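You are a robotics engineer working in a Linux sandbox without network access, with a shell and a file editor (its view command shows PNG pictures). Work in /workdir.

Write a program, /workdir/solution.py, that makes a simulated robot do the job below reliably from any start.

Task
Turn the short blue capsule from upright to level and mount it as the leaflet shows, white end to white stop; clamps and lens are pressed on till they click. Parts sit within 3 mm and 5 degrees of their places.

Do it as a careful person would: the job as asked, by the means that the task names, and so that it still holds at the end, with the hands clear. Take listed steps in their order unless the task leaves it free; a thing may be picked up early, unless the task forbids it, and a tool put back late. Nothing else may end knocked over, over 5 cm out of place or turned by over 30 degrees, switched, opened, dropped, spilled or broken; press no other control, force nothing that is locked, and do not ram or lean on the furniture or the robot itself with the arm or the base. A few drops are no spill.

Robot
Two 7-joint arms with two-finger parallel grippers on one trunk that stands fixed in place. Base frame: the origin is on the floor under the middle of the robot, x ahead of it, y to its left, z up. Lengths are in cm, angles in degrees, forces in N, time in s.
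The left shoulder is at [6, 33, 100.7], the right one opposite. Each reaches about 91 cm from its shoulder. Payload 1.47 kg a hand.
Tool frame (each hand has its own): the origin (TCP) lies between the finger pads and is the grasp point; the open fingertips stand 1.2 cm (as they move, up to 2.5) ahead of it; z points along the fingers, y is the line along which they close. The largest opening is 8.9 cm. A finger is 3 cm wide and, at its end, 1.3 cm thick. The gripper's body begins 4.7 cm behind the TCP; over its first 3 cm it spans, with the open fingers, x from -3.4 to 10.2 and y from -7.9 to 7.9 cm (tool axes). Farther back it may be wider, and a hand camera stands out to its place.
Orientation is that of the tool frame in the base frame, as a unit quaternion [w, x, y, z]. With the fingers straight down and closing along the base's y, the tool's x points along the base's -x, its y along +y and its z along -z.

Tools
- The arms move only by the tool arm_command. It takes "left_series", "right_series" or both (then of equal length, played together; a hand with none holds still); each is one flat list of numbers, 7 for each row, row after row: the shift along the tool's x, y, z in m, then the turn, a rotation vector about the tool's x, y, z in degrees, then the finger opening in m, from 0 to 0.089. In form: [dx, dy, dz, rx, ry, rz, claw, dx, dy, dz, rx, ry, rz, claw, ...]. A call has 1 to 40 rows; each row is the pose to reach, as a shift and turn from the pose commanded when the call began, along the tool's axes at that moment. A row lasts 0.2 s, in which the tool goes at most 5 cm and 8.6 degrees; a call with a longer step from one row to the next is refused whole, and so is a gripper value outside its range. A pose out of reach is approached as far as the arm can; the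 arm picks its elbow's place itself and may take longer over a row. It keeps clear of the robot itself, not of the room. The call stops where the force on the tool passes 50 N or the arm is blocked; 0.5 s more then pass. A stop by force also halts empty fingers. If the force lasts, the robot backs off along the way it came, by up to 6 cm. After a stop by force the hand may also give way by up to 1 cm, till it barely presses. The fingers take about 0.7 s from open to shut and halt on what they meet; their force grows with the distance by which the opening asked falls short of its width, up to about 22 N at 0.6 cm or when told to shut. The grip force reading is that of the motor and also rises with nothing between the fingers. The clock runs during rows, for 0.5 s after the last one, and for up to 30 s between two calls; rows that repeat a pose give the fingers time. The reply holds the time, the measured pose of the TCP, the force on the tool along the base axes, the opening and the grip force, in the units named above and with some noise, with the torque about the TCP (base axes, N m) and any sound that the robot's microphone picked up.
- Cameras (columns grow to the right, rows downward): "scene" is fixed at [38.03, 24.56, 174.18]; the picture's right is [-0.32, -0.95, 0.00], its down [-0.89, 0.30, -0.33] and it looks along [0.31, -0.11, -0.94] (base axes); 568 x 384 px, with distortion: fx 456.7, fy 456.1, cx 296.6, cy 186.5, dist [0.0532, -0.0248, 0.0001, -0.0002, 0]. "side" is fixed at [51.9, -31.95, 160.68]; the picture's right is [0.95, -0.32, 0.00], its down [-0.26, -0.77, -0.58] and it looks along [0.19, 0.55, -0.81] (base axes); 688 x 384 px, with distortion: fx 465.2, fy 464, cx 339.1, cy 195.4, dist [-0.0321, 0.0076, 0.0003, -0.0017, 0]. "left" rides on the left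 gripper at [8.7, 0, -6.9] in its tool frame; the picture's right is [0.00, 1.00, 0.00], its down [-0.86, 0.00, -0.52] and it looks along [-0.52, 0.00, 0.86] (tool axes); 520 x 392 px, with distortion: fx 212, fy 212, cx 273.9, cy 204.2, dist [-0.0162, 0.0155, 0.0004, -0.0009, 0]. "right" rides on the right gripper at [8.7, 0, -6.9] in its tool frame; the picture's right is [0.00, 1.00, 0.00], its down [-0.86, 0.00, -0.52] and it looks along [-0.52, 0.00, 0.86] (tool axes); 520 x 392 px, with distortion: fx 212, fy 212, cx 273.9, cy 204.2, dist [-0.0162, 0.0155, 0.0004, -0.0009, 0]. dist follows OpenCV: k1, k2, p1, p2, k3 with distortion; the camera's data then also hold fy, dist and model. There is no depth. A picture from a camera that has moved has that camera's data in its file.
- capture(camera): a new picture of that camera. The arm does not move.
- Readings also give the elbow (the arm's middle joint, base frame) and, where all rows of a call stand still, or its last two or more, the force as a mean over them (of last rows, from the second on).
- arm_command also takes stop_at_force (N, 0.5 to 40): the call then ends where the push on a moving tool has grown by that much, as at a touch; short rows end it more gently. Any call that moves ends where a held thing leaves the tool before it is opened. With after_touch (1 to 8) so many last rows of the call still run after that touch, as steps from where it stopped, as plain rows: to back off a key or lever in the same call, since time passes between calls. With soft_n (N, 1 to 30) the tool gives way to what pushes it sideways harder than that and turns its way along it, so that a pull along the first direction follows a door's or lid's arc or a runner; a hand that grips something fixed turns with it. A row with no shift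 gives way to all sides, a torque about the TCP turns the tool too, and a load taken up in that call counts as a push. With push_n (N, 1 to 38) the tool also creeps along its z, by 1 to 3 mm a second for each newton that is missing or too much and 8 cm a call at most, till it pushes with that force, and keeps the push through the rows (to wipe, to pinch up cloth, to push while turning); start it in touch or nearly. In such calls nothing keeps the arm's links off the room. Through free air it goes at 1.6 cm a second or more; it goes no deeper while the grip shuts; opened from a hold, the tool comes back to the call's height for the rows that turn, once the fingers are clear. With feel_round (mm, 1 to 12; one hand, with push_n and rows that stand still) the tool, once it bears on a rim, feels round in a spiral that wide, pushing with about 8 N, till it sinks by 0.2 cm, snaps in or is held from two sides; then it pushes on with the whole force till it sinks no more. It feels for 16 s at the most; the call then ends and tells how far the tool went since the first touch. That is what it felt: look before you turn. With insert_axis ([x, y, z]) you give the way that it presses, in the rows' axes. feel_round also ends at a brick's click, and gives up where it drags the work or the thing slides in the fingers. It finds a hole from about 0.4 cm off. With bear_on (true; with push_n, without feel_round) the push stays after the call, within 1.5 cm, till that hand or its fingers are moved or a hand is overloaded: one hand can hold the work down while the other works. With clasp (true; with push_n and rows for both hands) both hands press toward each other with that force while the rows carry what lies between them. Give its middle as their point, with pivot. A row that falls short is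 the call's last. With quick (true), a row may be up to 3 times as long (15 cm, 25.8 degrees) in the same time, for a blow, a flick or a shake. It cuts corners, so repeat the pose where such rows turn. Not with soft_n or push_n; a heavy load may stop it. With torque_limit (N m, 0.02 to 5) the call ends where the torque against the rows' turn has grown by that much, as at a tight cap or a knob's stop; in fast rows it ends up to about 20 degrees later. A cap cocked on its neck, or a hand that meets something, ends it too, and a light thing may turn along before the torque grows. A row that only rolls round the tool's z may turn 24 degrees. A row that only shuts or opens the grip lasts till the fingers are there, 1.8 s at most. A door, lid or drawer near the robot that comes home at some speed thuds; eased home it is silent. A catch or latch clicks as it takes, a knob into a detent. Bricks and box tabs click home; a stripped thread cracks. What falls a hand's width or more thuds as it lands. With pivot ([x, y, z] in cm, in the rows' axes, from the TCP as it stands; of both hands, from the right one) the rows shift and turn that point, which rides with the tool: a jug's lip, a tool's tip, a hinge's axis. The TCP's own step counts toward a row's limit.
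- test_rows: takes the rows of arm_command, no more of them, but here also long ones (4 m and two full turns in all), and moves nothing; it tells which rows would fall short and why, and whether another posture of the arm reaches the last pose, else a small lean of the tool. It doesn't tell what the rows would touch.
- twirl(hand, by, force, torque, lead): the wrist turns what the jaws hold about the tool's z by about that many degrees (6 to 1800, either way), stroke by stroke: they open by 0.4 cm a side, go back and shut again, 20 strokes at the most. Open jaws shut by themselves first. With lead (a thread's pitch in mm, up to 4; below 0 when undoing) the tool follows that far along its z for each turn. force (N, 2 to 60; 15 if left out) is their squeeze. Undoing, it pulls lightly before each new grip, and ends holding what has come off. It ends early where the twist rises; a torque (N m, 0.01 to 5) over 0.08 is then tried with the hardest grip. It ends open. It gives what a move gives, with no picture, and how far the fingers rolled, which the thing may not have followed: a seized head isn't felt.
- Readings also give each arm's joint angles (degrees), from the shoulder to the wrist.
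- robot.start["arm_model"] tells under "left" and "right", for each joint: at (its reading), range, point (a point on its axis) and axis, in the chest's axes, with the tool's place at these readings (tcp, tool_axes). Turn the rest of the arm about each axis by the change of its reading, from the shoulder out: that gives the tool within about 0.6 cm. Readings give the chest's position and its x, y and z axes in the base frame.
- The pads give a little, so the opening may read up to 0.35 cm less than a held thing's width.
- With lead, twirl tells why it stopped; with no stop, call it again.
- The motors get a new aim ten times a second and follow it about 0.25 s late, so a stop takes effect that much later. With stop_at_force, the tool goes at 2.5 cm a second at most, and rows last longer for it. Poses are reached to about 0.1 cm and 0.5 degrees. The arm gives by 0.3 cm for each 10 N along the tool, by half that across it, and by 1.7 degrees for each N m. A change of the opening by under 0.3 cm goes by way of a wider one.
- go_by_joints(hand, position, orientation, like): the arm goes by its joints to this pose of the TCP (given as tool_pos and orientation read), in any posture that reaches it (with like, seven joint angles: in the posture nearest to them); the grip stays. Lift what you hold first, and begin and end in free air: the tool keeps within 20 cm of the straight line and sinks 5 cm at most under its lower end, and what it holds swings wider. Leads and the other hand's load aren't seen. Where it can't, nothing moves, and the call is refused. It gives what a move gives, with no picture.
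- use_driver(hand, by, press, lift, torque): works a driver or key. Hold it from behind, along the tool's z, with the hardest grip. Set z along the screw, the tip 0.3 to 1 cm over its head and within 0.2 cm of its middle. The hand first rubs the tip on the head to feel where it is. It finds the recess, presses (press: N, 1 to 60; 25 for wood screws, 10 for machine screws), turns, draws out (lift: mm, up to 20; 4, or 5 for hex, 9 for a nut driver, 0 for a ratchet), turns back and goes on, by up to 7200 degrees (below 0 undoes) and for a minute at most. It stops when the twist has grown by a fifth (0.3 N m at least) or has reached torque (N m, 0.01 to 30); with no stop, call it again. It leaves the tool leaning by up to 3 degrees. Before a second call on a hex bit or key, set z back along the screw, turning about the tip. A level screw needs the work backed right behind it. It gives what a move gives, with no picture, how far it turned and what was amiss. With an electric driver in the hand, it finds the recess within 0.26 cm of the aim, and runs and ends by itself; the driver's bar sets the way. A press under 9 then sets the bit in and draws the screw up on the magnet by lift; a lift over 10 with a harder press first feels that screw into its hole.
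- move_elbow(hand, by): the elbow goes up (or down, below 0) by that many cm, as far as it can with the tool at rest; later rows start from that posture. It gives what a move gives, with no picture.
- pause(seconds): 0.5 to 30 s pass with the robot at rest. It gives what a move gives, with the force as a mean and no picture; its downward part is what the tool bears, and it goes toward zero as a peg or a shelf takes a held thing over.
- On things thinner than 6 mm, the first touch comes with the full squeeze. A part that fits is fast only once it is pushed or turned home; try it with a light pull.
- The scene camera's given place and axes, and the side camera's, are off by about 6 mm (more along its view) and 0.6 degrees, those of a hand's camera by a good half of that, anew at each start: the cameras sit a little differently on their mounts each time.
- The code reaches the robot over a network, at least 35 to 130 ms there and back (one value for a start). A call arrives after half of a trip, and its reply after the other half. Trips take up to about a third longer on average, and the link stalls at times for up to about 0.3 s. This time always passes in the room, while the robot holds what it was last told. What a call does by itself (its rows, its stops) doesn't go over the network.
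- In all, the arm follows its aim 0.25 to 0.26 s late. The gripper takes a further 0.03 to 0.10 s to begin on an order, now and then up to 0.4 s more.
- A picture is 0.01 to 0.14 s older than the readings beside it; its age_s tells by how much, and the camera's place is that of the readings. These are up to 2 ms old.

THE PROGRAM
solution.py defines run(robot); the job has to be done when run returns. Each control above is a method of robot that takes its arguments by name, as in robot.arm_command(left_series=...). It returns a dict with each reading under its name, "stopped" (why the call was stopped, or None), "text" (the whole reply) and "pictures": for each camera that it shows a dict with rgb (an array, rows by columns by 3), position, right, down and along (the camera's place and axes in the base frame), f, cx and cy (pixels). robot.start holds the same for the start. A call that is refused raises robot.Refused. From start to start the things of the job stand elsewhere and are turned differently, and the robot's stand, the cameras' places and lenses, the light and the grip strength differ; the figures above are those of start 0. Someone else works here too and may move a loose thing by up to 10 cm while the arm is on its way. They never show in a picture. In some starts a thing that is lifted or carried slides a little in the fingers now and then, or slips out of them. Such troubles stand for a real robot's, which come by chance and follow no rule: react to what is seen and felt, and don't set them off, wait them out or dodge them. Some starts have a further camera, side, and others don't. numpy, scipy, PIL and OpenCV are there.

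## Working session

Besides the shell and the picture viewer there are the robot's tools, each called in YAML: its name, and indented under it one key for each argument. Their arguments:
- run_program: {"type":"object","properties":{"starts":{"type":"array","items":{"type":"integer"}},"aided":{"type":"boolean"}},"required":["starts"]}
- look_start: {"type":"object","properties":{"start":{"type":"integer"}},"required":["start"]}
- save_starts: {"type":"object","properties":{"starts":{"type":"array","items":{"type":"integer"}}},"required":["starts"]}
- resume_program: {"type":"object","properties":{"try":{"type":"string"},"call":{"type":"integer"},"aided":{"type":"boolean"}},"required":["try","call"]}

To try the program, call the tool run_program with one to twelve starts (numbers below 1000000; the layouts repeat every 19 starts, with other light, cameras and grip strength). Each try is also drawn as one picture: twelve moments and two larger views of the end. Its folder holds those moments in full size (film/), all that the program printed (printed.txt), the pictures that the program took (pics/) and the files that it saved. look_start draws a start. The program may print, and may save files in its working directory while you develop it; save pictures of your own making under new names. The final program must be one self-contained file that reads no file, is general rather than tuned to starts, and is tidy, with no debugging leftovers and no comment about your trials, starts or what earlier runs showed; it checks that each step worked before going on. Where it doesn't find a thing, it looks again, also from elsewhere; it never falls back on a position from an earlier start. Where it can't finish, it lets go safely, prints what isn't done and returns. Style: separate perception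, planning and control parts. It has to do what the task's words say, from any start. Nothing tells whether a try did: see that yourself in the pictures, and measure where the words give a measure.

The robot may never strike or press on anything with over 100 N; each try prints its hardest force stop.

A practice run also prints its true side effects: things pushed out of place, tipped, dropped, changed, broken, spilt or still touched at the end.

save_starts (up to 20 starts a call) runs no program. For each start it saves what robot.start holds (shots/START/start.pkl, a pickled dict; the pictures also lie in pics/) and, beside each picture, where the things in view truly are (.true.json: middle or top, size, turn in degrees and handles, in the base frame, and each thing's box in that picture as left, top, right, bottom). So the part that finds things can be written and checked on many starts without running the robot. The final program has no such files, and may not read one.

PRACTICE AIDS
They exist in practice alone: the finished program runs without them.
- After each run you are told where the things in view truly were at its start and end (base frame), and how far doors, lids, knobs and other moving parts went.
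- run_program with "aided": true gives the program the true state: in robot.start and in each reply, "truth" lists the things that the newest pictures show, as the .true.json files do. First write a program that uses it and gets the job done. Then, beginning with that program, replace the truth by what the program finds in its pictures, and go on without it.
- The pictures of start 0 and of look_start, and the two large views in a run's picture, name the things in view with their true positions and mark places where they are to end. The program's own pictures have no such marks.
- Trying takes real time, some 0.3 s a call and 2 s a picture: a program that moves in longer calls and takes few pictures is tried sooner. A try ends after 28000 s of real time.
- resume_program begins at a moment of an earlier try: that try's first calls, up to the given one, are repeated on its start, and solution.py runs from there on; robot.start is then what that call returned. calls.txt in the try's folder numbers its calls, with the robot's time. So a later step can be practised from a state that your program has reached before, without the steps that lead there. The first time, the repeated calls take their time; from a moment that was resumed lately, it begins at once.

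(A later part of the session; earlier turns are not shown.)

```bash
cd /workdir/dev; wc -l p*.py; cat p00_head.py p10_solid.py p15_parts.py
```

```text
   123 p00_head.py
   123 p10_solid.py
   261 p15_parts.py
   329 p20_view.py
   218 p30_scene.py
    99 p40_arm.py
   244 p45_plan.py
    80 p47_route.py
    86 p50_rig.py
   397 p55_skills.py
   102 p60_job.py
  2062 total
"""Lay the capsule in its bracket, press both clamps on, then the lens.

Lengths are in cm, angles in degrees, forces in N. A pose is a 4 x 4 matrix.
The parts of this file: geometry, models, perception, planning, control, the job.
"""
import collections
import functools
import itertools
from dataclasses import dataclass, field, replace

import cv2
import numpy as np
from scipy import ndimage
from scipy.spatial import ConvexHull
from scipy.spatial.transform import Rotation

HANDS = ("right", "left")
BENCH = 74.0                                # height of the bench top
WORK_AREA = ((46.0, 96.0), (-62.0, 62.0))   # where loose parts are looked for
WIDE_OPEN = 8.9


def other_hand(hand):
    return HANDS[1 - HANDS.index(hand)]


class Trouble(Exception):
    """A step did not work out; the job may try it again."""


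class Moved(Trouble):
    """A thing stands elsewhere than a step was planned for."""


# ======================================================================
# Geometry
# ======================================================================

def pose(position=(0, 0, 0), axes=None):
    """One pose, or rows of them for rows of positions."""
    result = np.tile(np.eye(4), np.shape(position)[:-1] + (1, 1))
    result[..., :3, 3] = position
    if axes is not None:
        result[..., :3, :3] = axes
    return result


def shift(x=0.0, y=0.0, z=0.0):
    return pose((x, y, z))


def rotations(axis, radians):
    """Rotation matrices about the named axis, for an array of angles."""
    k = "xyz".index(axis)
    i, j = (k + 1) % 3, (k + 2) % 3
    result = np.zeros(np.shape(radians) + (3, 3))
    result[..., k, k] = 1
    result[..., i, i] = result[..., j, j] = np.cos(radians)
    result[..., j, i] = np.sin(radians)
    result[..., i, j] = -result[..., j, i]
    return result


def turn(axis, degrees):
    return pose(axes=rotations(axis, np.radians(degrees)))


def inverse(p):
    return pose(-p[:3, :3].T @ p[:3, 3], p[:3, :3].T)


def apply(p, points):
    return np.asarray(points) @ p[:3, :3].T + p[:3, 3]


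def from_twist(twist):
    """The pose of six numbers: a shift, then a rotation vector in degrees. Also for rows."""
    twist = np.asarray(twist, float)
    return pose(twist[..., :3], Rotation.from_rotvec(twist[..., 3:], degrees=True).as_matrix())


def to_twist(p):
    return np.r_[p[:3, 3], Rotation.from_matrix(p[:3, :3]).as_rotvec(degrees=True)]


def about(point, motion):
    """A motion that turns round the origin, made to turn round a point instead."""
    return pose(point) @ motion @ pose(-point)


def gap(a, b):
    """Distance and angle between two poses."""
    twist = to_twist(inverse(a) @ b)
    return np.linalg.norm(twist[:3]), np.linalg.norm(twist[3:])


def near(a, b, distance, angle):
    return all(np.less(gap(a, b), (distance, angle)))


def unit(vectors):
    return vectors / np.maximum(np.linalg.norm(vectors, axis=-1, keepdims=True), 1e-9)


def ramp(values, low, high):
    return np.clip((values - low) / (high - low), 0, 1)


def grid(*axes):
    return np.array(list(itertools.product(*axes)), float)


def prism(axis, span, profile):
    """The corners of a profile drawn out over span along the axis with that index."""
    return np.array([np.insert(np.array(p, float), axis, end) for end in span for p in profile])


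def lathe(profile, sides=24):
    """The corners of a body turned about z; the profile lists (radius, z)."""
    angles = np.arange(sides) * 2 * np.pi / sides
    return np.array([(r * np.cos(a), r * np.sin(a), z) for r, z in profile for a in angles])


# ======================================================================
# Models: solids and shapes
# ======================================================================

PLAIN, DARK, BLUE, ORANGE = LOOKS = range(4)


class Solid:
    """A convex body of one colour."""

    def __init__(self, corners, look=PLAIN, smooth=False):
        self.corners, self.look, self.smooth = np.asarray(corners, float), look, smooth
        self.hull = ConvexHull(self.corners)
        planes = np.unique(self.hull.equations.round(4), axis=0)
        self.normals, self.offsets = planes[:, :3], -planes[:, 3]
        self.centre = (self.corners.min(0) + self.corners.max(0)) / 2
        self.half_size = self.corners.max(0) - self.centre
        self.radius = np.linalg.norm(self.corners - self.centre, axis=1).max()

    def moved(self, p):
        return Solid(apply(p, self.corners), self.look, self.smooth)

    def edges(self):
        """For each edge: its ends, the normals of its faces, whether it is sharp, the look."""
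        normals = self.hull.equations[:, :3]
        for face, others in enumerate(self.hull.neighbors):
            for k, other in enumerate(others):
                bend = normals[face] @ normals[other]
                if other > face and bend < 0.99995:
                    a, b = self.corners[np.delete(self.hull.simplices[face], k)]
                    sharp = bend < 0.8 and not self.smooth
                    yield a, b, normals[face], normals[other], sharp, self.look

    def surface(self, spacing):
        """Points spread evenly over the surface, with their normals."""
        faces = self.corners[self.hull.simplices]
        areas = np.linalg.norm(np.cross(*(faces[:, 1:] - faces[:, :1]).swapaxes(0, 1)), axis=1) / 2
        count = max(40, int(areas.sum() / spacing ** 2))
        picks = np.searchsorted(np.cumsum(areas), (np.arange(count) + 0.5) / count * areas.sum())
        mix = np.random.default_rng(0).dirichlet((1, 1, 1), count)
        return np.einsum("nk,nkj->nj", mix, faces[picks]), self.hull.equations[picks, :3]

    def hides(self, points, eye, margin):
        """Which points lie behind this solid, grown by margin, as seen from eye."""
        rays = eye - points
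        along = np.clip(((self.centre - points) * rays).sum(1) / (rays ** 2).sum(1), 0, 1)
        miss = np.linalg.norm(points + along[:, None] * rays - self.centre, axis=1)
        close = np.flatnonzero(miss < self.radius + margin)
        rate = rays[close] @ self.normals.T
        rate[np.abs(rate) < 1e-9] = 1e-9
        reach = (self.offsets + margin - points[close] @ self.normals.T) / rate
        enter = np.where(rate < 0, reach, 0.0).max(1, initial=0.0)
        leave = np.where(rate > 0, reach, 1.0).min(1, initial=1.0)
        hidden = np.zeros(len(points), bool)
        hidden[close] = leave > enter
        return hidden


class Shape:
    """A thing made of solids, with points sampled along its edges and over its faces.

    The anchor is a point well inside its main colour; grain is the size of its details.
    """

    def __init__(self, solids, look=DARK, anchor=(0, 0, 0), grain=0.6):
        self.solids, self.look, self.anchor, self.grain = solids, look, np.array(anchor), grain
        self.corners = np.concatenate([solid.corners for solid in solids])
        self.centre = (self.corners.min(0) + self.corners.max(0)) / 2
        edges = [edge for solid in solids for edge in solid.edges()]
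        counts = [max(1, int(np.linalg.norm(b - a) / grain * 3)) for a, b, *_ in edges]
        part = np.concatenate([(np.arange(n) + 0.5) / n for n in counts])[:, None]
        a, b, self.n1, self.n2, self.sharp, self.edge_looks = (
            np.repeat(np.array(column), counts, axis=0) for column in zip(*edges))
        self.points, self.tangents = a + part * (b - a), unit(b - a)
        faces = [solid.surface(grain) for solid in solids]
        self.skin, self.skin_normals = (np.concatenate(column) for column in zip(*faces))
        self.skin_looks = np.repeat([s.look for s in solids], [len(f[0]) for f in faces])
        self.probes = functools.lru_cache(maxsize=None)(self.probes_from)

    def hides(self, points, eye, margin):
        return np.any([solid.hides(points, eye, margin) for solid in self.solids], axis=0)

    def behind(self, points, eye, margin=0.0):
        """Which lines of sight through these points meet the shape, before or after them."""
        return self.hides(eye + (points - eye) * 4, eye, margin)

    def edges_from(self, eye):
        """Indices of the edge points that show from eye, and which of them are outline."""
        rays = unit(eye - self.points)
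        facing1, facing2 = (self.n1 * rays).sum(1), (self.n2 * rays).sum(1)
        outline = facing1 * facing2 < 0
        shown = np.flatnonzero(outline | self.sharp & (np.minimum(facing1, facing2) > 0.15))
        shown = shown[~self.hides(self.points[shown], eye, -0.02)]
        return shown, outline[shown]

    def outward(self, indices, eye):
        """Directions across both these edges and the line of sight, away from their solids."""
        across = unit(np.cross(self.tangents[indices], eye - self.points[indices]))
        side = (across * (self.n1[indices] + self.n2[indices])).sum(1, keepdims=True)
        return np.where(side < 0, -across, across)

    def resting(self, turned):
        """The pose of the shape, turned so, on the plane z = 0 and centred over its origin."""
        x, y, _ = apply(turned, self.centre)
        return shift(-x, -y, -apply(turned, self.corners)[:, 2].min()) @ turned

    def probes_from(self, azimuth, elevation, distance):
        """Groups of (look, points) to test a picture at; look None is the surroundings."""
        eye = self.centre + rotations("z", azimuth) @ rotations("y", -elevation)[:, 0] * distance
        shown = (self.skin_normals * unit(eye - self.skin)).sum(1) > 0.25
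        shown[shown] = ~self.hides(self.skin[shown], eye, -0.02)
        groups = [(look, self.skin[shown & (self.skin_looks == look)]) for look in LOOKS]
        edges, outline = self.edges_from(eye)
        around = self.points[edges[outline]] + self.outward(edges[outline], eye) * self.grain
        groups.append((None, around[~self.behind(around, eye, self.grain * 0.6)]))
        return [(look, points[::len(points) // 100 + 1].astype(np.float32))
                for look, points in groups if len(points) > 3]


def mirrored(corners, look, xs=(1,), ys=(1,)):
    return [Solid(corners * (x, y, 1), look) for x in xs for y in ys]


# ======================================================================
# Models: the things of the job and the hand
# ======================================================================

BOTH = (1, -1)
DOWN = turn("y", 180)       # fingers straight down, closing along y
PLATE = (10.44, 5.45, 0.8)  # of the bracket: half its length, half its width, its thickness
CAMERA = pose((8.72, 0, -6.88)) @ turn("y", -31.16) @ turn("z", 90)     # in the tool frame


def bracket_solids():
    """Origin under the middle of the plate; x points to the white stop."""
    length, width, top = PLATE
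    stop = prism(1, (-1.6, 1.6), [(8.6, top), (9.4, top), (9.4, 5.2), (8.88, 5.2), (8.6, 4.77)])
    cheek = prism(0, (3.8, 5.4), [(2.84, top), (3.44, top), (3.44, 4.08), (3.22, 4.4),
                                  (3.06, 4.4), (2.84, 4.08)])
    lug = prism(1, (3.0, 4.2), [(0.85, top), (1.23, top), (1.23, 2.45), (1.1, 2.45), (0.85, 2.15)])
    solids = [Solid(stop), Solid(stop * (-1, 1, 1), DARK),
              Solid(grid((-length, length), (-width, width), (top - 0.03, top)))]
    solids += mirrored(grid((3.8, 5.4), (-2.84, 2.84), (top, 1.85)), DARK, BOTH)
    solids += mirrored(cheek, DARK, BOTH, BOTH)
    for side in BOTH:
        solids += mirrored(lug * (side, 1, 1) + (4.6, 0, 0), DARK, BOTH, BOTH)
    return solids


def capsule_solids():
    """Origin in the middle of the body; x points to the white end, z along the stud."""
    angles = np.arange(32) * np.pi / 16
    circle = np.c_[np.cos(angles), np.sin(angles)]
    section = np.sign(circle) * np.abs(circle) ** 0.75 * (2.77, 2.22)
    rings = [(5.9, 1, 1), (6.9, 0.98, 0.97), (7.3, 0.955, 0.915), (7.9, 0.86, 0.81),
             (8.3, 0.73, 0.7), (8.48, 0.48, 0.36)]     # x, and how much y and z shrink there

    def piece(rings, look):
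        return Solid([(x, *(p * scale)) for x, *scale in rings for p in section], look, True)

    return [piece(rings[:2], PLAIN), piece(rings[1:], BLUE),
            piece([(-x, *scale) for x, *scale in rings] + rings[:1], BLUE),
            Solid(lathe([(1.18, 2.1), (1.18, 2.34)]), DARK),
            Solid(lathe([(0.53, 2.34), (0.53, 2.89), (0.35, 3.02)], 16), ORANGE, smooth=True)]


def clamp_solids():
    """Origin between the feet; y runs from leg to leg, z up to the grip block."""
    thick = (-0.8, 0.8)
    shoulder = prism(0, thick, [(3.52, 3.7), (3.92, 3.7), (3.92, 4.87), (3.43, 5.7),
                                (2.62, 5.98), (2.1, 5.98), (2.1, 5.46)])
    return (mirrored(grid((-0.78, 0.78), (-1.39, 1.39), (5.98, 7.08)), DARK)
            + mirrored(grid(thick, (-2.1, 2.1), (5.46, 5.98)), DARK)
            + mirrored(grid(thick, (3.52, 3.92), (0, 3.7)), DARK, ys=BOTH)
            + mirrored(shoulder, DARK, ys=BOTH))


def lens_solids():
    """Origin in the middle of the open end; z points to the dome."""
    profile = [(1.1, 0), (1.1, 1.42), (1.0, 1.8), (0.7, 2.08), (0.35, 2.2)]
    return [Solid(lathe(profile, 32), ORANGE, smooth=True)]


def leaflet_solids():
    """Origin in the middle of the lower edge; z runs up the sheet, y through it to the back."""
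    return [Solid(grid((-21, 21), (0, 0.3), (0, 30.5)))]


def fingertip(opening):
    """How far the fingertips stand ahead of the TCP; they swing on links 5.5 cm long."""
    return np.sqrt(5.5 ** 2 - (opening / 2 - 0.9) ** 2) - 3.0


@functools.lru_cache(maxsize=None)
def finger_shape(opening):
    """The two fingers in the tool frame, as the hand's camera sees them."""
    y, z = opening / 2, fingertip(opening) + 0.07
    pad = prism(1, (y, y + 0.2), [(side * x, z - back) for side in BOTH
                                  for x, back in ((1.46, 3.9), (1.46, 0.25), (1.3, 0.09))])
    plate = grid((-1.42, 1.42), (y + 0.2, y + 0.84), (z - 3.9, z))
    rib = grid((-0.77, 0.77), (y + 0.84, y + 1.42), (z - 4.6, z - 1.08))
    return Shape([s for corners in (pad, plate, rib) for s in mirrored(corners, DARK, ys=BOTH)])


@functools.lru_cache(maxsize=None)
def palm_shape(opening):
    """The links and the body behind the fingers, as far as they hide things from the camera."""
    y, z = opening / 2, fingertip(opening)
    links = prism(0, (-1.7, 1.7), [(y, z - 3.4), (y + 1.5, z - 3.1), (y + 3.8, z - 6.4),
                                   (y + 3.8, -8), (max(y - 1.2, 0.1), -8)])
    body = Solid(grid((-3.6, 3.6), (-6, 6), (-9, -4.7)), DARK)
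    return Shape(mirrored(links, DARK, ys=BOTH) + [body], grain=5)


@functools.lru_cache(maxsize=None)
def hand_balls(opening):
    """The hand as balls (x, y, z, radius) in the tool frame: the fingers, and all the rest."""
    y, z = opening / 2, fingertip(opening)
    fingers = grid((-1.2, -0.4, 0.4, 1.2), (y + 0.3, y + 0.6), z - 0.3 - 0.8 * np.arange(5), [0.4])
    ribs = grid((-0.4, 0.4), [y + 1.0], z - 1.5 - 0.9 * np.arange(3), [0.55])
    links = [(0, y + 1.3, z - 5.2, 1.9), (0, y + 2.0, z - 7.2, 2.1), (0, 2.6, -8.7, 4.1),
             (0, 2.6, -12, 4.3), (-4, 1, -10, 2.8)]
    camera = [(9.2, 0, -7.8, 2.8), (6, 0, -10, 2)]
    wrist = [(0, 0, -z, 5.3) for z in (16, 20, 24, 27)]
    fingers = np.r_[fingers, ribs]
    return (np.r_[fingers, fingers * (1, -1, 1, 1)],
            np.r_[links, np.multiply(links, (1, -1, 1, 1)), camera, wrist])


@dataclass(eq=False)
class Grasp:
    tool: np.ndarray    # the tool's pose in the frame of the part
    width: float        # of the part between the pads
    opening: float      # on the way in and out
    cost: float


@dataclass(eq=False)
class Kind:
    """What is known about one kind of thing."""
    name: str
    shape: Shape
    stand: np.ndarray                               # how it rests on the bench as laid out
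    yaws: range                                     # the turns of that to look for
    rests: list = field(default_factory=list)       # how it is set down for a new grasp
    falls: list = field(default_factory=list)       # how else it can come to lie
    symmetries: list = field(default_factory=lambda: [np.eye(4)])
    grasps: list = field(default_factory=list)      # to mount it with
    rescues: list = field(default_factory=list)     # to pick it up with after a fall
    seats: list = field(default_factory=list)       # in the frame of the bracket
    hover: float = 0.0                              # it is free of its seat from this height on
    entry: float = 0.0                              # and in its guides below this one
    touch: float = 4.0                              # the force to feel for the seat with
    clicks: bool = False
    white_end: bool = False                         # its first solid marks one end

    def turns(self, rest, step):
        """A rest, turned about the vertical in steps till it looks the same again."""
        period = 360 // len(self.symmetries) if abs(rest[2, 2]) > 0.9 else 360
        return [turn("z", yaw) @ rest for yaw in range(0, period, step)]


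def capsule_grasps():
    for lean, x, flip in itertools.product(range(-40, 61, 10), (0, 0.8, -0.8), (180, 0)):
        camera_low = lean if flip else -lean
        if camera_low <= 10:
            depth = 0.5 + min(abs(lean), 30) / 55
            tool = shift(x) @ turn("y", lean) @ DOWN @ turn("z", flip) @ shift(z=-depth)
            cost = (lean / 40) ** 2 + abs(x) / 2 + max(camera_low, 0) / 20
            yield Grasp(tool, 5.6, WIDE_OPEN, cost)


def clamp_grasps():
    for lean in (0, 10, -10, 20):
        height = 6.1 + 0.8 * np.tan(np.radians(abs(lean)))
        tool = shift(z=height) @ turn("y", -lean) @ DOWN @ shift(z=-fingertip(2.8))
        yield Grasp(tool, 2.8, 5.2, (lean / 20) ** 2)
    for lean in (0, 15, -15, 30, 45):
        tool = shift(z=4.2) @ turn("y", -lean) @ DOWN @ shift(z=1.3 - fingertip(7.8))
        yield Grasp(tool, 7.8, WIDE_OPEN, 2.5 + (lean / 40) ** 2)


def lens_grasps():
    for lean in (0, 10, -10, 20, 30, 40):
        aside = lean / 45
        height = 0.45 + (1.5 - abs(aside)) * np.sin(np.radians(abs(lean)))
        tool = shift(z=height) @ turn("y", -lean) @ DOWN @ shift(aside, 0, -fingertip(2.2))
        yield Grasp(tool, 2.2, 4.6, (lean / 25) ** 2)


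def capsule_rescues():
    """Across the body however it is rolled, and beside the stud where that is in the way."""
    body = capsule_solids()[0].corners
    for roll, lean, flip in itertools.product(range(0, 360, 20), (-25, 0, 20, 35, 50), (0, 180)):
        width = np.ptp(apply(turn("x", -roll), body)[:, 1])
        x = 3.0 if abs(np.sin(np.radians(roll))) > 0.75 else 0.0
        tool = shift(x) @ turn("x", roll) @ turn("y", lean) @ DOWN @ turn("z", flip)
        yield Grasp(tool @ shift(z=1.1 - fingertip(width)), width, WIDE_OPEN, 1 + (lean / 50) ** 2)


def lying_grasps(width, opening, floor, middle, leans):
    """Across y, for a part that lies on the plane x = -floor; middle is the z to hold it at."""
    for lean, margin, flip in itertools.product(leans, (0.25, 0.6), (0, 180)):
        along = np.cos(np.radians(lean))
        tips = shift(margin - floor + 1.45 * abs(along), 0, middle - 0.6 * max(along, 0))
        tool = tips @ turn("y", lean) @ DOWN @ turn("z", flip) @ shift(z=-fingertip(width))
        yield Grasp(tool, width, opening, 4 * margin)


def clamp_rescues():
    """Across both legs or the block; or across the strap, at the block, a shoulder or a foot."""
    yield from lying_grasps(7.8, WIDE_OPEN, 0.8, 2.7, (35, 45, 55, 90, 125, 135, 150))
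    yield from lying_grasps(2.8, 5.2, 0.8, 7.6, (90,))
    for y, z, leans in ((0, 6.3, (0, 45)), (3.2, 5.1, (0, 30, 55, 90)), (3.7, 1.2, (90, 135, 180))):
        for lean, flip in itertools.product(leans, (90, -90)):
            tool = shift(0, y, z) @ turn("x", -lean) @ DOWN @ turn("z", flip)
            yield Grasp(tool @ shift(z=1.0 - fingertip(1.6)), 1.6, 4.0, 1.5)


def spins(step):
    return [turn("z", angle) for angle in range(0, 360, step)]


def capsule_kind():
    shape = Shape(capsule_solids(), BLUE, (-4, 0, 0))
    upright, level = shape.resting(turn("y", -90)), shape.resting(np.eye(4))
    return Kind("capsule", shape, upright, range(0, 360, 12), rests=[level, upright],
                falls=[shape.resting(turn("x", roll)) for roll in (141, -141, 90, -90)],
                grasps=list(capsule_grasps()), rescues=list(capsule_rescues()),
                seats=[shift(z=4.08)], hover=4.0, entry=0.6, white_end=True)


def clamp_kind():
    shape = Shape(clamp_solids(), DARK, (0, 0, 6.4), 0.5)
    return Kind("clamp", shape, np.eye(4), range(0, 180, 9), rests=[np.eye(4)],
                falls=[shape.resting(t) for t in (turn("y", -90), turn("x", 90), turn("x", 180))],
                symmetries=spins(180), grasps=list(clamp_grasps()), rescues=list(clamp_rescues()),
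                seats=[shift(x, 0, 0.85) for x in (4.6, -4.6)], hover=4.3, entry=0.8, clicks=True)


def lens_kind():
    shape = Shape(lens_solids(), ORANGE, (0, 0, 1.1), 0.5)
    rescues = lying_grasps(2.2, 4.2, 1.1, 0.9, (40, 50, 60, 90, 135))
    return Kind("lens", shape, np.eye(4), range(1), rests=[np.eye(4)],
                falls=[shape.resting(turn("y", angle)) for angle in (-90, 180)],
                symmetries=spins(20), grasps=list(lens_grasps()), rescues=list(rescues),
                seats=[shift(z=6.42)], hover=1.4, entry=0.3, touch=2.0, clicks=True)


LEAFLET = Kind("leaflet", Shape(leaflet_solids(), None, grain=3), turn("x", -30),
               range(-132, -46, 3))
BRACKET = Kind("bracket", Shape(bracket_solids(), DARK, (4.6, 0, 1.8)), np.eye(4),
               range(0, 360, 8), white_end=True)
CAPSULE, CLAMP, LENS = capsule_kind(), clamp_kind(), lens_kind()


@dataclass(eq=False)
class Thing:
    kind: Kind
    pose: np.ndarray = None     # in the base frame; None while it is held or its place unknown
    seen_close: bool = False    # whether a hand's camera gave that pose
    seat: np.ndarray = None     # where it sits on the bracket, once it does

    def forget(self):
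        self.pose, self.seen_close = None, False

    @property
    def middle(self):
        return apply(self.pose, self.kind.shape.centre)

    @property
    def fallen(self):
        """Whether it lies otherwise than it is laid out or set down."""
        return not any(np.allclose(self.pose[2], (shift(z=BENCH) @ rest)[2], atol=0.05)
                       for rest in self.kind.rests)

    def nearest(self, p):
        """Of the poses in which the thing looks the same, the one that is turned most like p."""
        if self.kind is LENS:
            x, y = self.pose[:3, :2].T @ p[:3, 0]
            return self.pose @ turn("z", np.degrees(np.arctan2(y, x)))
        return min((self.pose @ s for s in self.kind.symmetries), key=lambda q: gap(q, p)[1])
```

```bash
cd /workdir/dev; cat p20_view.py
```

```text
# ======================================================================
# Perception: one picture
# ======================================================================

class View:
    """One picture with its camera model; pose is that of the camera in the base frame."""

    def __init__(self, picture):
        axes = np.array([picture["right"], picture["down"], picture["along"]], float).T
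        self.pose = pose(picture["position"], Rotation.from_matrix(axes).as_matrix())
        self.focal = np.array([picture["f"], picture.get("fy", picture["f"])], np.float32)
        self.centre = np.array([picture["cx"], picture["cy"]], np.float32)
        self.lens = [float(k) for k in picture.get("dist", [0] * 5)]
        self.rgb = np.asarray(picture["rgb"])[..., :3].astype(np.float32)
        self.size = np.array(self.rgb.shape[1::-1])
        self.arms = np.zeros((0, 4))    # balls that cover the robot
        self.tool = None                # the pose of the tool that the camera rides on
        self.own = []                   # (shape, pose) of that hand's fingers, palm and load

    @property
    def eye(self):
        return self.pose[:3, 3]

    def project(self, points):
        """Pixels of points given in the camera's frame."""
        x, y = (points[..., k] / np.maximum(points[..., 2], 0.01) for k in (0, 1))
        k1, k2, p1, p2, k3 = self.lens
        r2 = np.minimum(x * x + y * y, 3.0)
        radial = 1 + r2 * (k1 + r2 * (k2 + r2 * k3))
        u = x * radial + 2 * p1 * x * y + p2 * (r2 + 2 * x * x)
        v = y * radial + 2 * p2 * x * y + p1 * (r2 + 2 * y * y)
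        return np.stack([u, v], -1) * self.focal + self.centre

    def pixels(self, points):
        return self.project(apply(inverse(self.pose), points))

    def inside(self, pixels, border=3):
        return ((pixels > border) & (pixels < self.size - 1 - border)).all(-1)

    def at(self, image, pixels):
        """The image's values at these pixels; its border stands for all beyond it."""
        columns, rows = (np.clip(pixels[..., k] + 0.5, 0, int(self.size[k]) - 1).astype(np.int32)
                         for k in (0, 1))
        return image[rows, columns]

    def uncovered(self, things=(), look=None):
        """A mask of the pixels that show neither the robot nor the given (shape, pose) pairs.

        With a look, those things count only as far as they could be taken for it.
        """
        mask = np.zeros(self.rgb.shape[:2], np.uint8)
        mask[1:-1, 1:-1] = 1
        centres = apply(inverse(self.pose), self.arms[:, :3])
        for centre, radius in zip(centres, self.arms[:, 3]):
            if centre[2] > 2 * radius:
                spot = np.clip(self.project(centre), -5e3, 5e3).astype(int).tolist()
                cv2.circle(mask, spot, int(radius * self.focal[0] / centre[2]), 0, -1)
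        looks = (DARK, BLUE, ORANGE) if look is None else (look,)
        solids = [(solid, p) for shape, p in self.own for solid in shape.solids]
        solids += [(solid, p) for shape, p in things for solid in shape.solids
                   if solid.look in looks or shape is LEAFLET.shape]
        for solid, p in solids:
            corners = apply(inverse(self.pose) @ p, solid.corners)
            corners = corners[corners[:, 2] > 0.5]
            if len(corners) > 2:
                outline = cv2.convexHull(self.project(corners).astype(np.int32))
                cv2.fillConvexPoly(mask, outline, 0)
                cv2.polylines(mask, [outline], True, 0, 5)
        return mask.astype(np.float32)

    def evidence(self, look):
        """Where a thing of that look may show; a stud, label or clamp may lie over blue."""
        image = cv2.blur(self.colours[look], (3, 3))
        return self.closed(image, 3) if look == BLUE else image

    def closed(self, image, width):
        """The image with its low spots filled, up to about this width on the bench."""
        size = int(width * self.focal[0] / max(self.eye[2] - BENCH, 15)) | 1
        return cv2.morphologyEx(image, cv2.MORPH_CLOSE, np.ones((size, size)))

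    def bench_colour(self):
        spots = self.pixels(grid(np.arange(53, 84, 1.5), np.arange(-45, 46, 1.5), [BENCH]))
        spots = spots[self.at(self.uncovered(), spots) > 0]
        samples = self.at(self.rgb, spots) if len(spots) > 20 else self.rgb.reshape(-1, 3)
        return np.median(samples, axis=0) + 1

    def colours(self):
        """For each look, how much each pixel has it, from 0 to 1."""
        red, green, blue = np.moveaxis(self.rgb / self.bench_colour, 2, 0)
        level = (red + green + blue) / 3
        bluish = ramp((blue - np.maximum(red, green)) / (blue + 0.15), 0.12, 0.28)
        orange = ramp((red - blue) / (red + 0.15), 0.33, 0.5)
        orange *= ramp(red / (green + 0.01), 1.1, 1.25)
        ground = self.closed(cv2.blur(level, (3, 3)), 6)
        dark = ramp(level / (np.clip(ground, 0.55, 1.25)), 0.75, 0.55) * (1 - bluish) * (1 - orange)
        return {PLAIN: 1 - np.maximum.reduce([dark, bluish, orange]), DARK: dark, BLUE: bluish,
                ORANGE: orange}

    def channels(self):
        """For each look, a picture that is low inside things of that look.

        Lenses blur in linear light, so edges are located there.
        """
        red, green, blue = np.moveaxis((self.rgb / self.bench_colour) ** 2.2 * 0.6, 2, 0)
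        grey = (red + green + blue) / 3
        return {PLAIN: grey, DARK: grey, BLUE: (red + green - blue) / 2, ORANGE: blue - red / 2}

    def find_edges(self, pixels, normals, looks, reach):
        """Search along each outward normal; gives the offset of the edge and its contrast."""
        steps = np.arange(-reach - 1.5, reach + 1.51, 0.5)
        tangents = normals[:, ::-1] * [1, -1]
        spots = (pixels[:, None, None] + steps[None, :, None, None] * normals[:, None, None]
                 + np.array([-1.0, 0, 1])[None, None, :, None] * tangents[:, None, None])
        spots = np.moveaxis(spots, -1, 0)[::-1]

        def sample(look, rows):
            image = self.channels[look]
            return ndimage.map_coordinates(image, spots[:, rows], order=1, mode="nearest").mean(2)

        level = sample(PLAIN, slice(None))
        profiles = level.copy()
        for look in (BLUE, ORANGE):
            profiles[looks == look] = sample(look, looks == look)
        slope = ndimage.gaussian_filter1d(profiles, 1.3, axis=1, order=1, mode="nearest") * 2
        slope = np.where((looks == PLAIN)[:, None], np.abs(slope), slope)
        contrast = slope / (ndimage.gaussian_filter1d(level, 2, axis=1, mode="nearest") + 0.04)
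        peaks = np.zeros(slope.shape, bool)
        peaks[:, 2:-2] = (slope[:, 2:-2] > slope[:, 1:-3]) & (slope[:, 2:-2] >= slope[:, 3:-1])
        merit = np.sqrt(np.clip(contrast - 0.025, 0, 0.6)) * np.exp(-(steps / reach) ** 2) * peaks
        best = np.clip(merit.argmax(1), 1, len(steps) - 2)
        rows = np.arange(len(pixels))
        before, at, after = (slope[rows, best + k] for k in (-1, 0, 1))
        fine = np.clip((after - before) / np.maximum(2 * (2 * at - before - after), 1e-9), -1, 1)
        return steps[best] + fine * 0.5, np.where(merit.max(1) > 0, contrast[rows, best], 0.0)


def likeness(view, shape, poses, mask):
    """How well the picture's colours match the shape at each pose: 1 fully, 0 not at all."""
    poses = (inverse(view.pose) @ poses).astype(np.float32)
    axes, origins = poses[:, :3, :3], poses[:, None, :3, 3]
    x, y, z = (-(origins @ axes)[:, 0] - shape.centre).T
    sights = np.round(np.c_[np.arctan2(y, x) * 5, np.arctan2(z, np.hypot(x, y)) * 5,
                            np.log(x * x + y * y + z * z)]).astype(int)
    codes = sights @ (10000, 100, 1)
    total, share = np.zeros(len(poses)), np.zeros(len(poses))
    for code in np.unique(codes):
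        rows = np.flatnonzero(codes == code)
        azimuth, elevation, remoteness = sights[rows[0]]
        for look, points in shape.probes(azimuth / 5, elevation / 5, np.exp(remoteness / 2)):
            spots = view.project(points @ axes[rows].swapaxes(1, 2) + origins[rows])
            seen = view.at(mask, spots)
            values = view.at(view.colours[shape.look if look is None else look], spots)
            part = seen.mean(1)
            mean = (values * seen).mean(1) / np.maximum(part, 1e-6)
            if look == shape.look:
                total[rows] += mean
                share[rows] = part
            elif look is None:
                total[rows] -= np.where(part > 0.2, mean, 0.5)
            else:
                total[rows] += 0.2 * (mean - (1 if look == PLAIN else 0.3)) * part
    return total * ramp(share, 0.15, 0.6)


def polish(sights, shape, poses, spread, keep=6, rounds=4):
    """The best (likeness, pose) near the best of these poses, over (view, mask) pairs.

    Poses are varied along and about the base axes by the six spreads, less and less.
    """
    if not len(poses):
        return 0.0, None
    chance = np.random.default_rng(0)
    for k in range(rounds + 1):
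        scores = np.mean([likeness(view, shape, poses, mask) for view, mask in sights], 0)
        best = poses[np.argsort(-scores)[:keep]]
        starts = np.repeat(best, 40, axis=0)
        nudges = from_twist(chance.normal(size=(len(starts), 6)) * spread * 0.75 ** k)
        middles = starts[:, :3] @ np.r_[shape.centre, 1]
        poses = np.r_[best, about(middles, nudges) @ starts]
    return scores.max(), best[0]


def search_bench(view, mask, shape, rests, area):
    """The best (likeness, pose) of a shape that rests on the bench with its anchor in the area."""
    step = 0.8 if shape.look == BLUE else 0.6
    evidence, poses = view.evidence(shape.look) * mask, []
    plane = np.stack(np.meshgrid(*(np.arange(*span, step) for span in area), BENCH), -1)
    for rest in rests:
        anchor = apply(rest, shape.anchor)
        spots = plane[view.at(evidence, view.pixels(plane + anchor * (0, 0, 1))) > 0.4]
        poses.append(pose(spots - anchor * (1, 1, 0)) @ rest)
    return polish([(view, mask)], shape, np.concatenate(poses), (0.3, 0.3, 0, 0, 0, 5), keep=12)


def search_space(sights, shape, place):
    """The best (likeness, pose) of a shape that may lie anyhow near a place, from several views.

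    Poses are drawn at random; those are tried that keep best within the space that shows the
    shape's colour from all sides.
    """
    step, size = 0.4, np.array([80, 80, 48])
    corner = np.r_[place[:2] - step * size[:2] / 2, BENCH - step]
    cells = corner + step * (np.moveaxis(np.indices(size), 0, -1) + 0.5)
    votes = []
    for view, mask in sights:
        votes.append(view.at(np.where(mask > 0, view.evidence(shape.look), 0.5), view.pixels(cells)))
    filled = np.pad((np.min(votes, 0) * np.max(votes, 0))[1:-1, 1:-1, 1:-1], 1)
    anchors, chance = cells[filled > 0.4], np.random.default_rng(0)
    if not len(anchors):
        return 0.0, None
    core = (shape.skin - 0.2 * shape.skin_normals)[shape.skin_looks == shape.look]
    core, poses = chance.permutation(core)[:24] - shape.anchor, []
    for _ in range(20):
        axes = Rotation.from_quat(chance.normal(size=(30000, 4))).as_matrix()
        spots = chance.choice(anchors, len(axes))
        indices = ((core @ axes.swapaxes(1, 2) + spots[:, None] - corner) / step).astype(int)
        fit = filled[tuple(np.clip(indices, 0, size - 1).T)].mean(0)
        poses.append((pose(spots, axes) @ pose(-shape.anchor))[np.argsort(-fit)[:150]])
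    return polish(sights, shape, np.concatenate(poses), (0.4, 0.4, 0.4, 7, 7, 7), 50, 7)


def white_contrast(view, mask, shape, p):
    """How much lighter the shape's white mark shows than the same spot at its other end.

    This is the logarithm of their ratio, and 0 where they don't both show.
    """
    mark, normals = shape.solids[0].surface(0.2)
    levels = []
    for end in (p, p @ turn("z", 180)):
        eye = apply(inverse(end), view.eye)
        facing = (normals * unit(eye - mark)).sum(1) * ~shape.hides(mark, eye, -0.02)
        shown = facing > 0.6 * np.sort(facing)[-30]
        spots = view.pixels(apply(end, mark[shown]))
        spots = spots[view.at(mask, spots) > 0]
        if len(spots) < 10:
            return 0.0
        levels.append(np.percentile(view.at(view.rgb, spots)[:, :2].mean(1), 35) + 1)
    return np.log(levels[0] / levels[1])


def find_leaflet(view):
    """The best (score, pose) of a printed sheet that is lighter than what lies round it."""
    level, mask = cv2.blur(view.rgb.mean(2), (3, 3)) + 1, view.uncovered()
    printed = cv2.dilate(view.colours[BLUE], np.ones((9, 9))) * mask
    along, up = np.arange(-19, 20, 1.9), np.arange(3, 29, 3.5)
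    inside, outside = (
        np.r_[grid(along, [0], [inset]), grid((inset - 21, 21 - inset), [0], up),
              grid(along[::4], [0], [30.5 - inset])] for inset in (1.1, -1.3))
    face = grid(np.arange(-16, 18, 4), [0], np.arange(4, 27, 4))
    spots = grid(np.arange(70, 110, 1.0), np.arange(-45, 46, 1.5), [BENCH])

    def pixels(points, yaw):
        return view.pixels(spots[:, None] + apply(turn("z", yaw) @ LEAFLET.stand, points))

    spots = spots[view.at(printed, pixels(face, -90)).mean(1) > 0.05]
    best = (0.0, None)
    for yaw in LEAFLET.yaws if len(spots) else ():
        inner, outer = pixels(inside, yaw), pixels(outside, yaw)
        lighter = ramp(view.at(level, inner) / view.at(level, outer), 1.04, 1.2)
        scores = np.where(view.at(mask, inner) * view.at(mask, outer) > 0, lighter, 0.25).mean(1)
        scores *= ramp(view.at(printed, pixels(face, yaw)).mean(1), 0, 0.12)
        if scores.max() > best[0]:
            best = (scores.max(), pose(spots[scores.argmax()]) @ turn("z", yaw) @ LEAFLET.stand)
    return best


class Tracer:
    """Matches the edges of a shape to those of one picture, but where blockers hide them."""

    def __init__(self, view, shape, blockers=(), outline_only=False):
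        self.view, self.shape = view, shape
        self.blockers, self.outline_only = blockers, outline_only
        self.chosen = self.outward = self.looks = self.main = self.borne_out = None

    def choose(self, p):
        """Pick the edge points that show with the shape at pose p."""
        view, shape, eye = self.view, self.shape, apply(inverse(p), self.view.eye)
        shown, outline = shape.edges_from(eye)
        points, outward = shape.points[shown], shape.outward(shown, eye)
        free = outline & ~shape.behind(points + 0.12 * outward, eye)
        keep = view.inside(view.pixels(apply(p, points))) & (free | (not self.outline_only))
        for other, q in self.blockers:
            keep &= ~other.hides(apply(inverse(q) @ p, points), apply(inverse(q), view.eye), 0.12)
        looks = shape.edge_looks[shown]
        self.chosen, self.outward = shown[keep], outward[keep]
        self.looks = np.where(outline & (free | (looks != DARK)), looks, PLAIN)[keep]
        self.main = (outline & (looks != PLAIN))[keep]

    def match(self, p, nudged, reach):
        """For each point: how each nudged pose shifts it, how far off its edge is, its weight."""
        view, points = self.view, self.shape.points[self.chosen]
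        pixels = view.pixels(apply(p, points))
        along = view.pixels(apply(p, points + 0.01 * self.shape.tangents[self.chosen])) - pixels
        away = view.pixels(apply(p, points + 0.01 * self.outward)) - pixels
        normals = unit(along)[:, ::-1] * [1, -1]
        normals *= np.where((normals * away).sum(1, keepdims=True) < 0, -1, 1)
        offsets, contrast = view.find_edges(pixels, normals, self.looks, reach)
        self.borne_out = ((np.abs(offsets) < 1.0) & (contrast > 0.05))[self.main]
        shifts = [((view.pixels(apply(q, points)) - pixels) * normals).sum(1) for q in nudged]
        weights = ramp(contrast, 0, 0.15) / (1 + (3 * offsets / reach) ** 2) / reach
        return np.transpose(shifts), offsets, weights


def fit_edges(tracers, start, frame, spread, reach):
    """Move a shape from start till its edges lie on those of one picture or several.

    It moves along and about the axes of frame, by about as much as the six spreads allow.
    Reach is how many pixels its edges may be off at first. Gives the pose, and the share
    of its edges that the pictures bear out.
    """
    local, twist, stiffness = inverse(frame) @ start, np.zeros(6), 1 / np.square(spread)
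    reaches = [r for r in (12, 10, 8, 7, 6, 5, 4, 3) if r <= reach] + [2.5, 2, 1.5, 1.5]
    for k, reach in enumerate(reaches):
        p, *nudged = frame @ from_twist(twist + np.eye(7, 6, -1) * 1e-3) @ local
        for tracer in tracers if k % 2 == 0 else ():
            tracer.choose(p)
        tracers = [tracer for tracer in tracers if len(tracer.chosen) >= 12]
        if not tracers:
            return start, 0.0
        matches = [tracer.match(p, nudged, reach) for tracer in tracers]
        shifts, offsets, weights = (np.concatenate(column) for column in zip(*matches))
        slopes = shifts.T * 1e3
        twist += np.linalg.solve((slopes * weights) @ slopes.T + np.diag(stiffness),
                                 slopes @ (weights * offsets) - stiffness * twist)
    borne_out = np.concatenate([tracer.borne_out for tracer in tracers])
    return frame @ from_twist(twist) @ local, borne_out.sum() / max(len(borne_out), 12)
```

```bash
cd /workdir/dev; cat p30_scene.py
```

```text
# ======================================================================
# Perception: the bench and the hand
# ======================================================================

def fit_mount(view, opening):
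    """How a hand's camera is off its nominal place, from the fingers' outline: (twist, support)."""
    tracer = Tracer(view, finger_shape(opening), view.own[1:2], outline_only=True)
    fits = [fit_edges([tracer], pose(view.pose[:3, :3] @ offset) @ view.tool, view.pose,
                      [0.4] * 3 + [0.3] * 3, 10)
            for offset in grid((-0.5, 0, 0.5), (-0.4, 0, 0.4), [0])]
    tool, support = max(fits, key=lambda fit: fit[1])
    return to_twist(inverse(tool @ CAMERA) @ view.pose), support


def between_pads(grip, grasp):
    """The pose in the tool frame that a part takes from grip as the pads close on it."""
    x, _, z, _, swing, _ = to_twist(grip @ grasp.tool)
    return from_twist([x, 0, z, 0, swing, 0]) @ inverse(grasp.tool)


def fit_grip(view, kind, grip, opening):
    """The pose of a held part in the tool frame, and its support.

    Between the pads a part can only slide along them and swing about the closing line.
    It is taken to lie as before unless the picture shows it elsewhere.
    """
    pads = view.tool @ shift(z=fingertip(opening) - 1)
    fits = []
    for nudge in [np.zeros(3), *grid((-0.5, 0, 0.5), (0, 0.6), (-12, 0, 12))]:
        start = pads @ from_twist([nudge[0], 0, nudge[1], 0, nudge[2], 0]) @ inverse(pads)
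        fits.append(fit_edges([Tracer(view, kind.shape, view.own[:2])], start @ view.tool @ grip,
                              pads, (0.3, 0.04, 0.2, 0.5, 3, 0.5), 7))
        if fits[0][1] > 0.65:
            break
    found, support = max(fits, key=lambda fit: fit[1])
    before, after = (view.pixels(apply(p, kind.shape.skin)) for p in (view.tool @ grip, found))
    moved = np.linalg.norm(after - before, axis=1)[view.inside(before)].mean() > 0.8
    return inverse(view.tool) @ found if moved else grip, support


def round_about(point, radius):
    return [(c - radius, c + radius) for c in point[:2]]


def best_of(found):
    return max(found, key=lambda pair: pair[0])


class Bench:
    """What is known of the things on the bench, kept up to date from pictures."""

    def __init__(self):
        self.leaflet, self.bracket = Thing(LEAFLET), Thing(BRACKET)
        self.parts = [Thing(CAPSULE), Thing(CLAMP), Thing(CLAMP), Thing(LENS)]
        self.things = [self.leaflet, self.bracket, *self.parts]
        self.assembly = BRACKET.shape

    def loose(self, kind=None):
        return [p for p in self.parts if p.seat is None and kind in (None, p.kind)]

    def free_seats(self, kind):
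        return [seat for seat in kind.seats if not any(p.seat is seat for p in self.parts)]

    def shape(self, thing):
        return self.assembly if thing is self.bracket else thing.kind.shape

    def placed(self, but=()):
        """(shape, pose) of all that stands on the bench at a known place."""
        return [(self.shape(t), t.pose) for t in self.things if t.pose is not None and t not in but]

    def set_seat(self, part, seat):
        """Count a part as mounted; from then on it is found as a piece of the bracket."""
        part.seat = seat
        part.forget()
        solids = BRACKET.shape.solids + [solid.moved(p.seat) for p in self.parts
                                         if p.seat is not None for solid in p.kind.shape.solids]
        self.assembly = Shape(solids, BLUE, (-2, 0, 4)) if len(self.loose()) < 4 else BRACKET.shape

    # ---------- from afar ----------

    def spot(self, views, thing, rests):
        """The best (likeness, pose) of a thing anywhere on the bench, by its colours."""
        others = self.placed(but=[thing])
        return best_of(search_bench(view, view.uncovered(others), self.shape(thing), rests, WORK_AREA)
                       for view in views)

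    def survey(self, views, things):
        """Look for things that stand as they were laid out."""
        if self.leaflet.pose is None:
            score, p = best_of(map(find_leaflet, views))
            self.leaflet.pose = p if score > 0.5 else None
        for thing in things:
            kind = thing.kind
            score, p = self.spot(views, thing, [turn("z", yaw) @ kind.stand for yaw in kind.yaws])
            thing.pose = p if score > 0.55 else None

    def sighting(self, views, part):
        """The rough pose of a part that may have fallen over, or None."""
        kind = part.kind
        rests = [turned for rest in kind.rests + kind.falls for turned in kind.turns(rest, 15)]
        score, p = self.spot(views, part, rests)
        return p if score > 0.5 else None

    def align(self, view):
        """Shift a fixed camera so that it shows the bracket where a hand's camera measured it."""
        offsets = grid(np.arange(-3, 3.1, 0.25), np.arange(-3, 3.1, 0.25), [0])
        scores = likeness(view, self.assembly, pose(offsets) @ self.bracket.pose, view.uncovered())
        if scores.max() > 0.55:
            view.pose = pose(-offsets[scores.argmax()]) @ view.pose

    # ---------- from close by ----------

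    def refine(self, view, thing, start, play):
        """Fit a thing's edges in a close picture, from a pose that is off by about play."""
        shape, others = self.shape(thing), self.placed(but=[thing, self.leaflet])
        middle = apply(start, shape.centre)
        reach = np.clip(2 + 1.5 * play * view.focal[0] / np.linalg.norm(middle - view.eye), 3, 12)
        is_round = thing.kind is LENS and abs(start[2, 2]) > 0.9
        spread = (play, play, 0.1, 0.3, 0.3, 0.01 if is_round else 8 * play)
        p, support = fit_edges([Tracer(view, shape, view.own + others)], start, pose(middle),
                               spread, reach)
        x, y, _, _, _, yaw = to_twist(about(-middle, p @ inverse(start)))
        return about(middle, shift(x, y) @ turn("z", yaw)) @ start, support

    def white_end_first(self, sights, thing, p):
        """Pose p or the same end for end, as the white mark tells; None if that is in doubt."""
        if not thing.kind.white_end:
            return p
        contrast = sum(white_contrast(*sight, self.shape(thing), p) for sight in sights)
        if abs(contrast) < 0.7:
            if not thing.seen_close:
                return None
            contrast = p[:3, 0] @ thing.pose[:3, 0]
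        return p if contrast > 0 else p @ turn("z", 180)

    def measure(self, view, thing, radius=13.0):
        """Find a thing in a close picture, resting as it did, within radius of where it was.

        Tells whether it was found.
        """
        shape, rest = self.shape(thing), pose(-thing.middle * (1, 1, 0) - (0, 0, BENCH)) @ thing.pose
        mask = view.uncovered(self.placed(but=[thing, self.leaflet]))
        score, p = 0.0, None
        if thing.seen_close:
            score, p = polish([(view, mask)], shape, thing.pose[None], (0.4, 0.4, 0, 0, 0, 3))
        for reach in (4.0, radius):
            if score < 0.75:
                area = round_about(thing.middle, reach + np.hypot(*(apply(rest, shape.anchor)[:2])))
                found = search_bench(view, mask, shape, thing.kind.turns(rest, 10), area)
                score, p = best_of([(score, p), found])
        if score < 0.55:
            return False
        p, support = self.refine(view, thing, p, 0.4)
        return support > 0.45 and self.accept([(view, mask)], thing, p)

    def accept(self, sights, thing, p):
        """Take p as a thing's pose if it is clear which end is which; tells whether it is."""
        p = self.white_end_first(sights, thing, p)
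        if p is not None:
            thing.pose, thing.seen_close = p, True
        return p is not None

    def locate(self, view, thing, radius=13.0):
        """Measure a thing anew, where it was or else nearby; tells whether it was found."""
        if thing.seen_close:
            p, support = self.refine(view, thing, thing.pose, 0.3)
            if support > 0.4:
                return self.accept([(view, view.uncovered())], thing, p)
        return self.measure(view, thing, radius)

    def measure_neighbours(self, view, thing):
        """Measure the other loose parts that a close picture shows near a thing."""
        for other in self.loose():
            if other is not thing and other.pose is not None and gap(other.pose, thing.pose)[0] < 18:
                if view.inside(view.pixels(apply(other.pose, other.kind.shape.corners)), 15).all():
                    self.measure(view, other, 4.0)

    def examine(self, views, part, place):
        """Find a part that may lie anyhow near a place, from several sides; tells whether it did."""
        shape, others = part.kind.shape, self.placed(but=[part])
        sights = [(view, view.uncovered(others, shape.look)) for view in views]
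        score, p = search_space(sights, shape, place)
        if score < 0.5:
            return False
        tracers = [Tracer(view, shape, view.own + others) for view in views]
        p, support = fit_edges(tracers, p, pose(apply(p, shape.centre)), [0.3] * 3 + [4] * 3, 5)
        if support < 0.35 or not self.accept(sights, part, self.settled(part.kind, p)):
            return False
        for twin in self.loose(part.kind):
            if twin is not part and twin.pose is not None and not twin.seen_close:
                if np.linalg.norm(twin.middle - part.middle) < 3.5:     # this was that one
                    twin.forget()
        return True

    def settled(self, kind, p):
        """A measured pose, put right by what is known of how the part can rest there."""
        if kind is LENS:
            p = Thing(kind, p).nearest(turn("y", -90))
        points, middle = apply(p, kind.shape.skin), apply(p, kind.shape.centre)
        on_plate = (np.abs(apply(inverse(self.bracket.pose), points)[:, :2]) < PLATE[:2]).all(1)
        floor = BENCH + PLATE[2] * (on_plate.mean() > 0.5)
        p, rest = max(itertools.product([p @ s for s in kind.symmetries], kind.rests + kind.falls),
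                      key=lambda pair: pair[0][2, :3] @ pair[1][2, :3])
        righting = Rotation.align_vectors([(0, 0, 1)], [p[:3, :3] @ rest[2, :3]])[0]
        height, tilt = points[:, 2].min() - floor, np.degrees(righting.magnitude())
        if height < 0.4 and tilt < 6 or height < 1 and not on_plate.any() and tilt < 45:
            p = about(middle, pose(axes=righting.as_matrix())) @ p
            return shift(z=floor + rest[2, 3] - p[2, 3]) @ p
        return shift(z=max(BENCH - points[:, 2].min(), 0)) @ p

    def shows_seated(self, view, part, seat):
        """Whether a close picture shows a part in a seat, and the right way round."""
        shape, p = part.kind.shape, self.bracket.pose @ seat
        tracer = Tracer(view, shape, view.own + self.placed(but=[part, self.leaflet]))
        found, support = fit_edges([tracer], p, p, (0.2, 0.2, 0.2, 2, 2, 2), 4)
        if part.kind.white_end and white_contrast(view, view.uncovered(), shape, p) < -0.4:
            return False
        return support > 0.4 and near(found, p, 0.7, 8)
```

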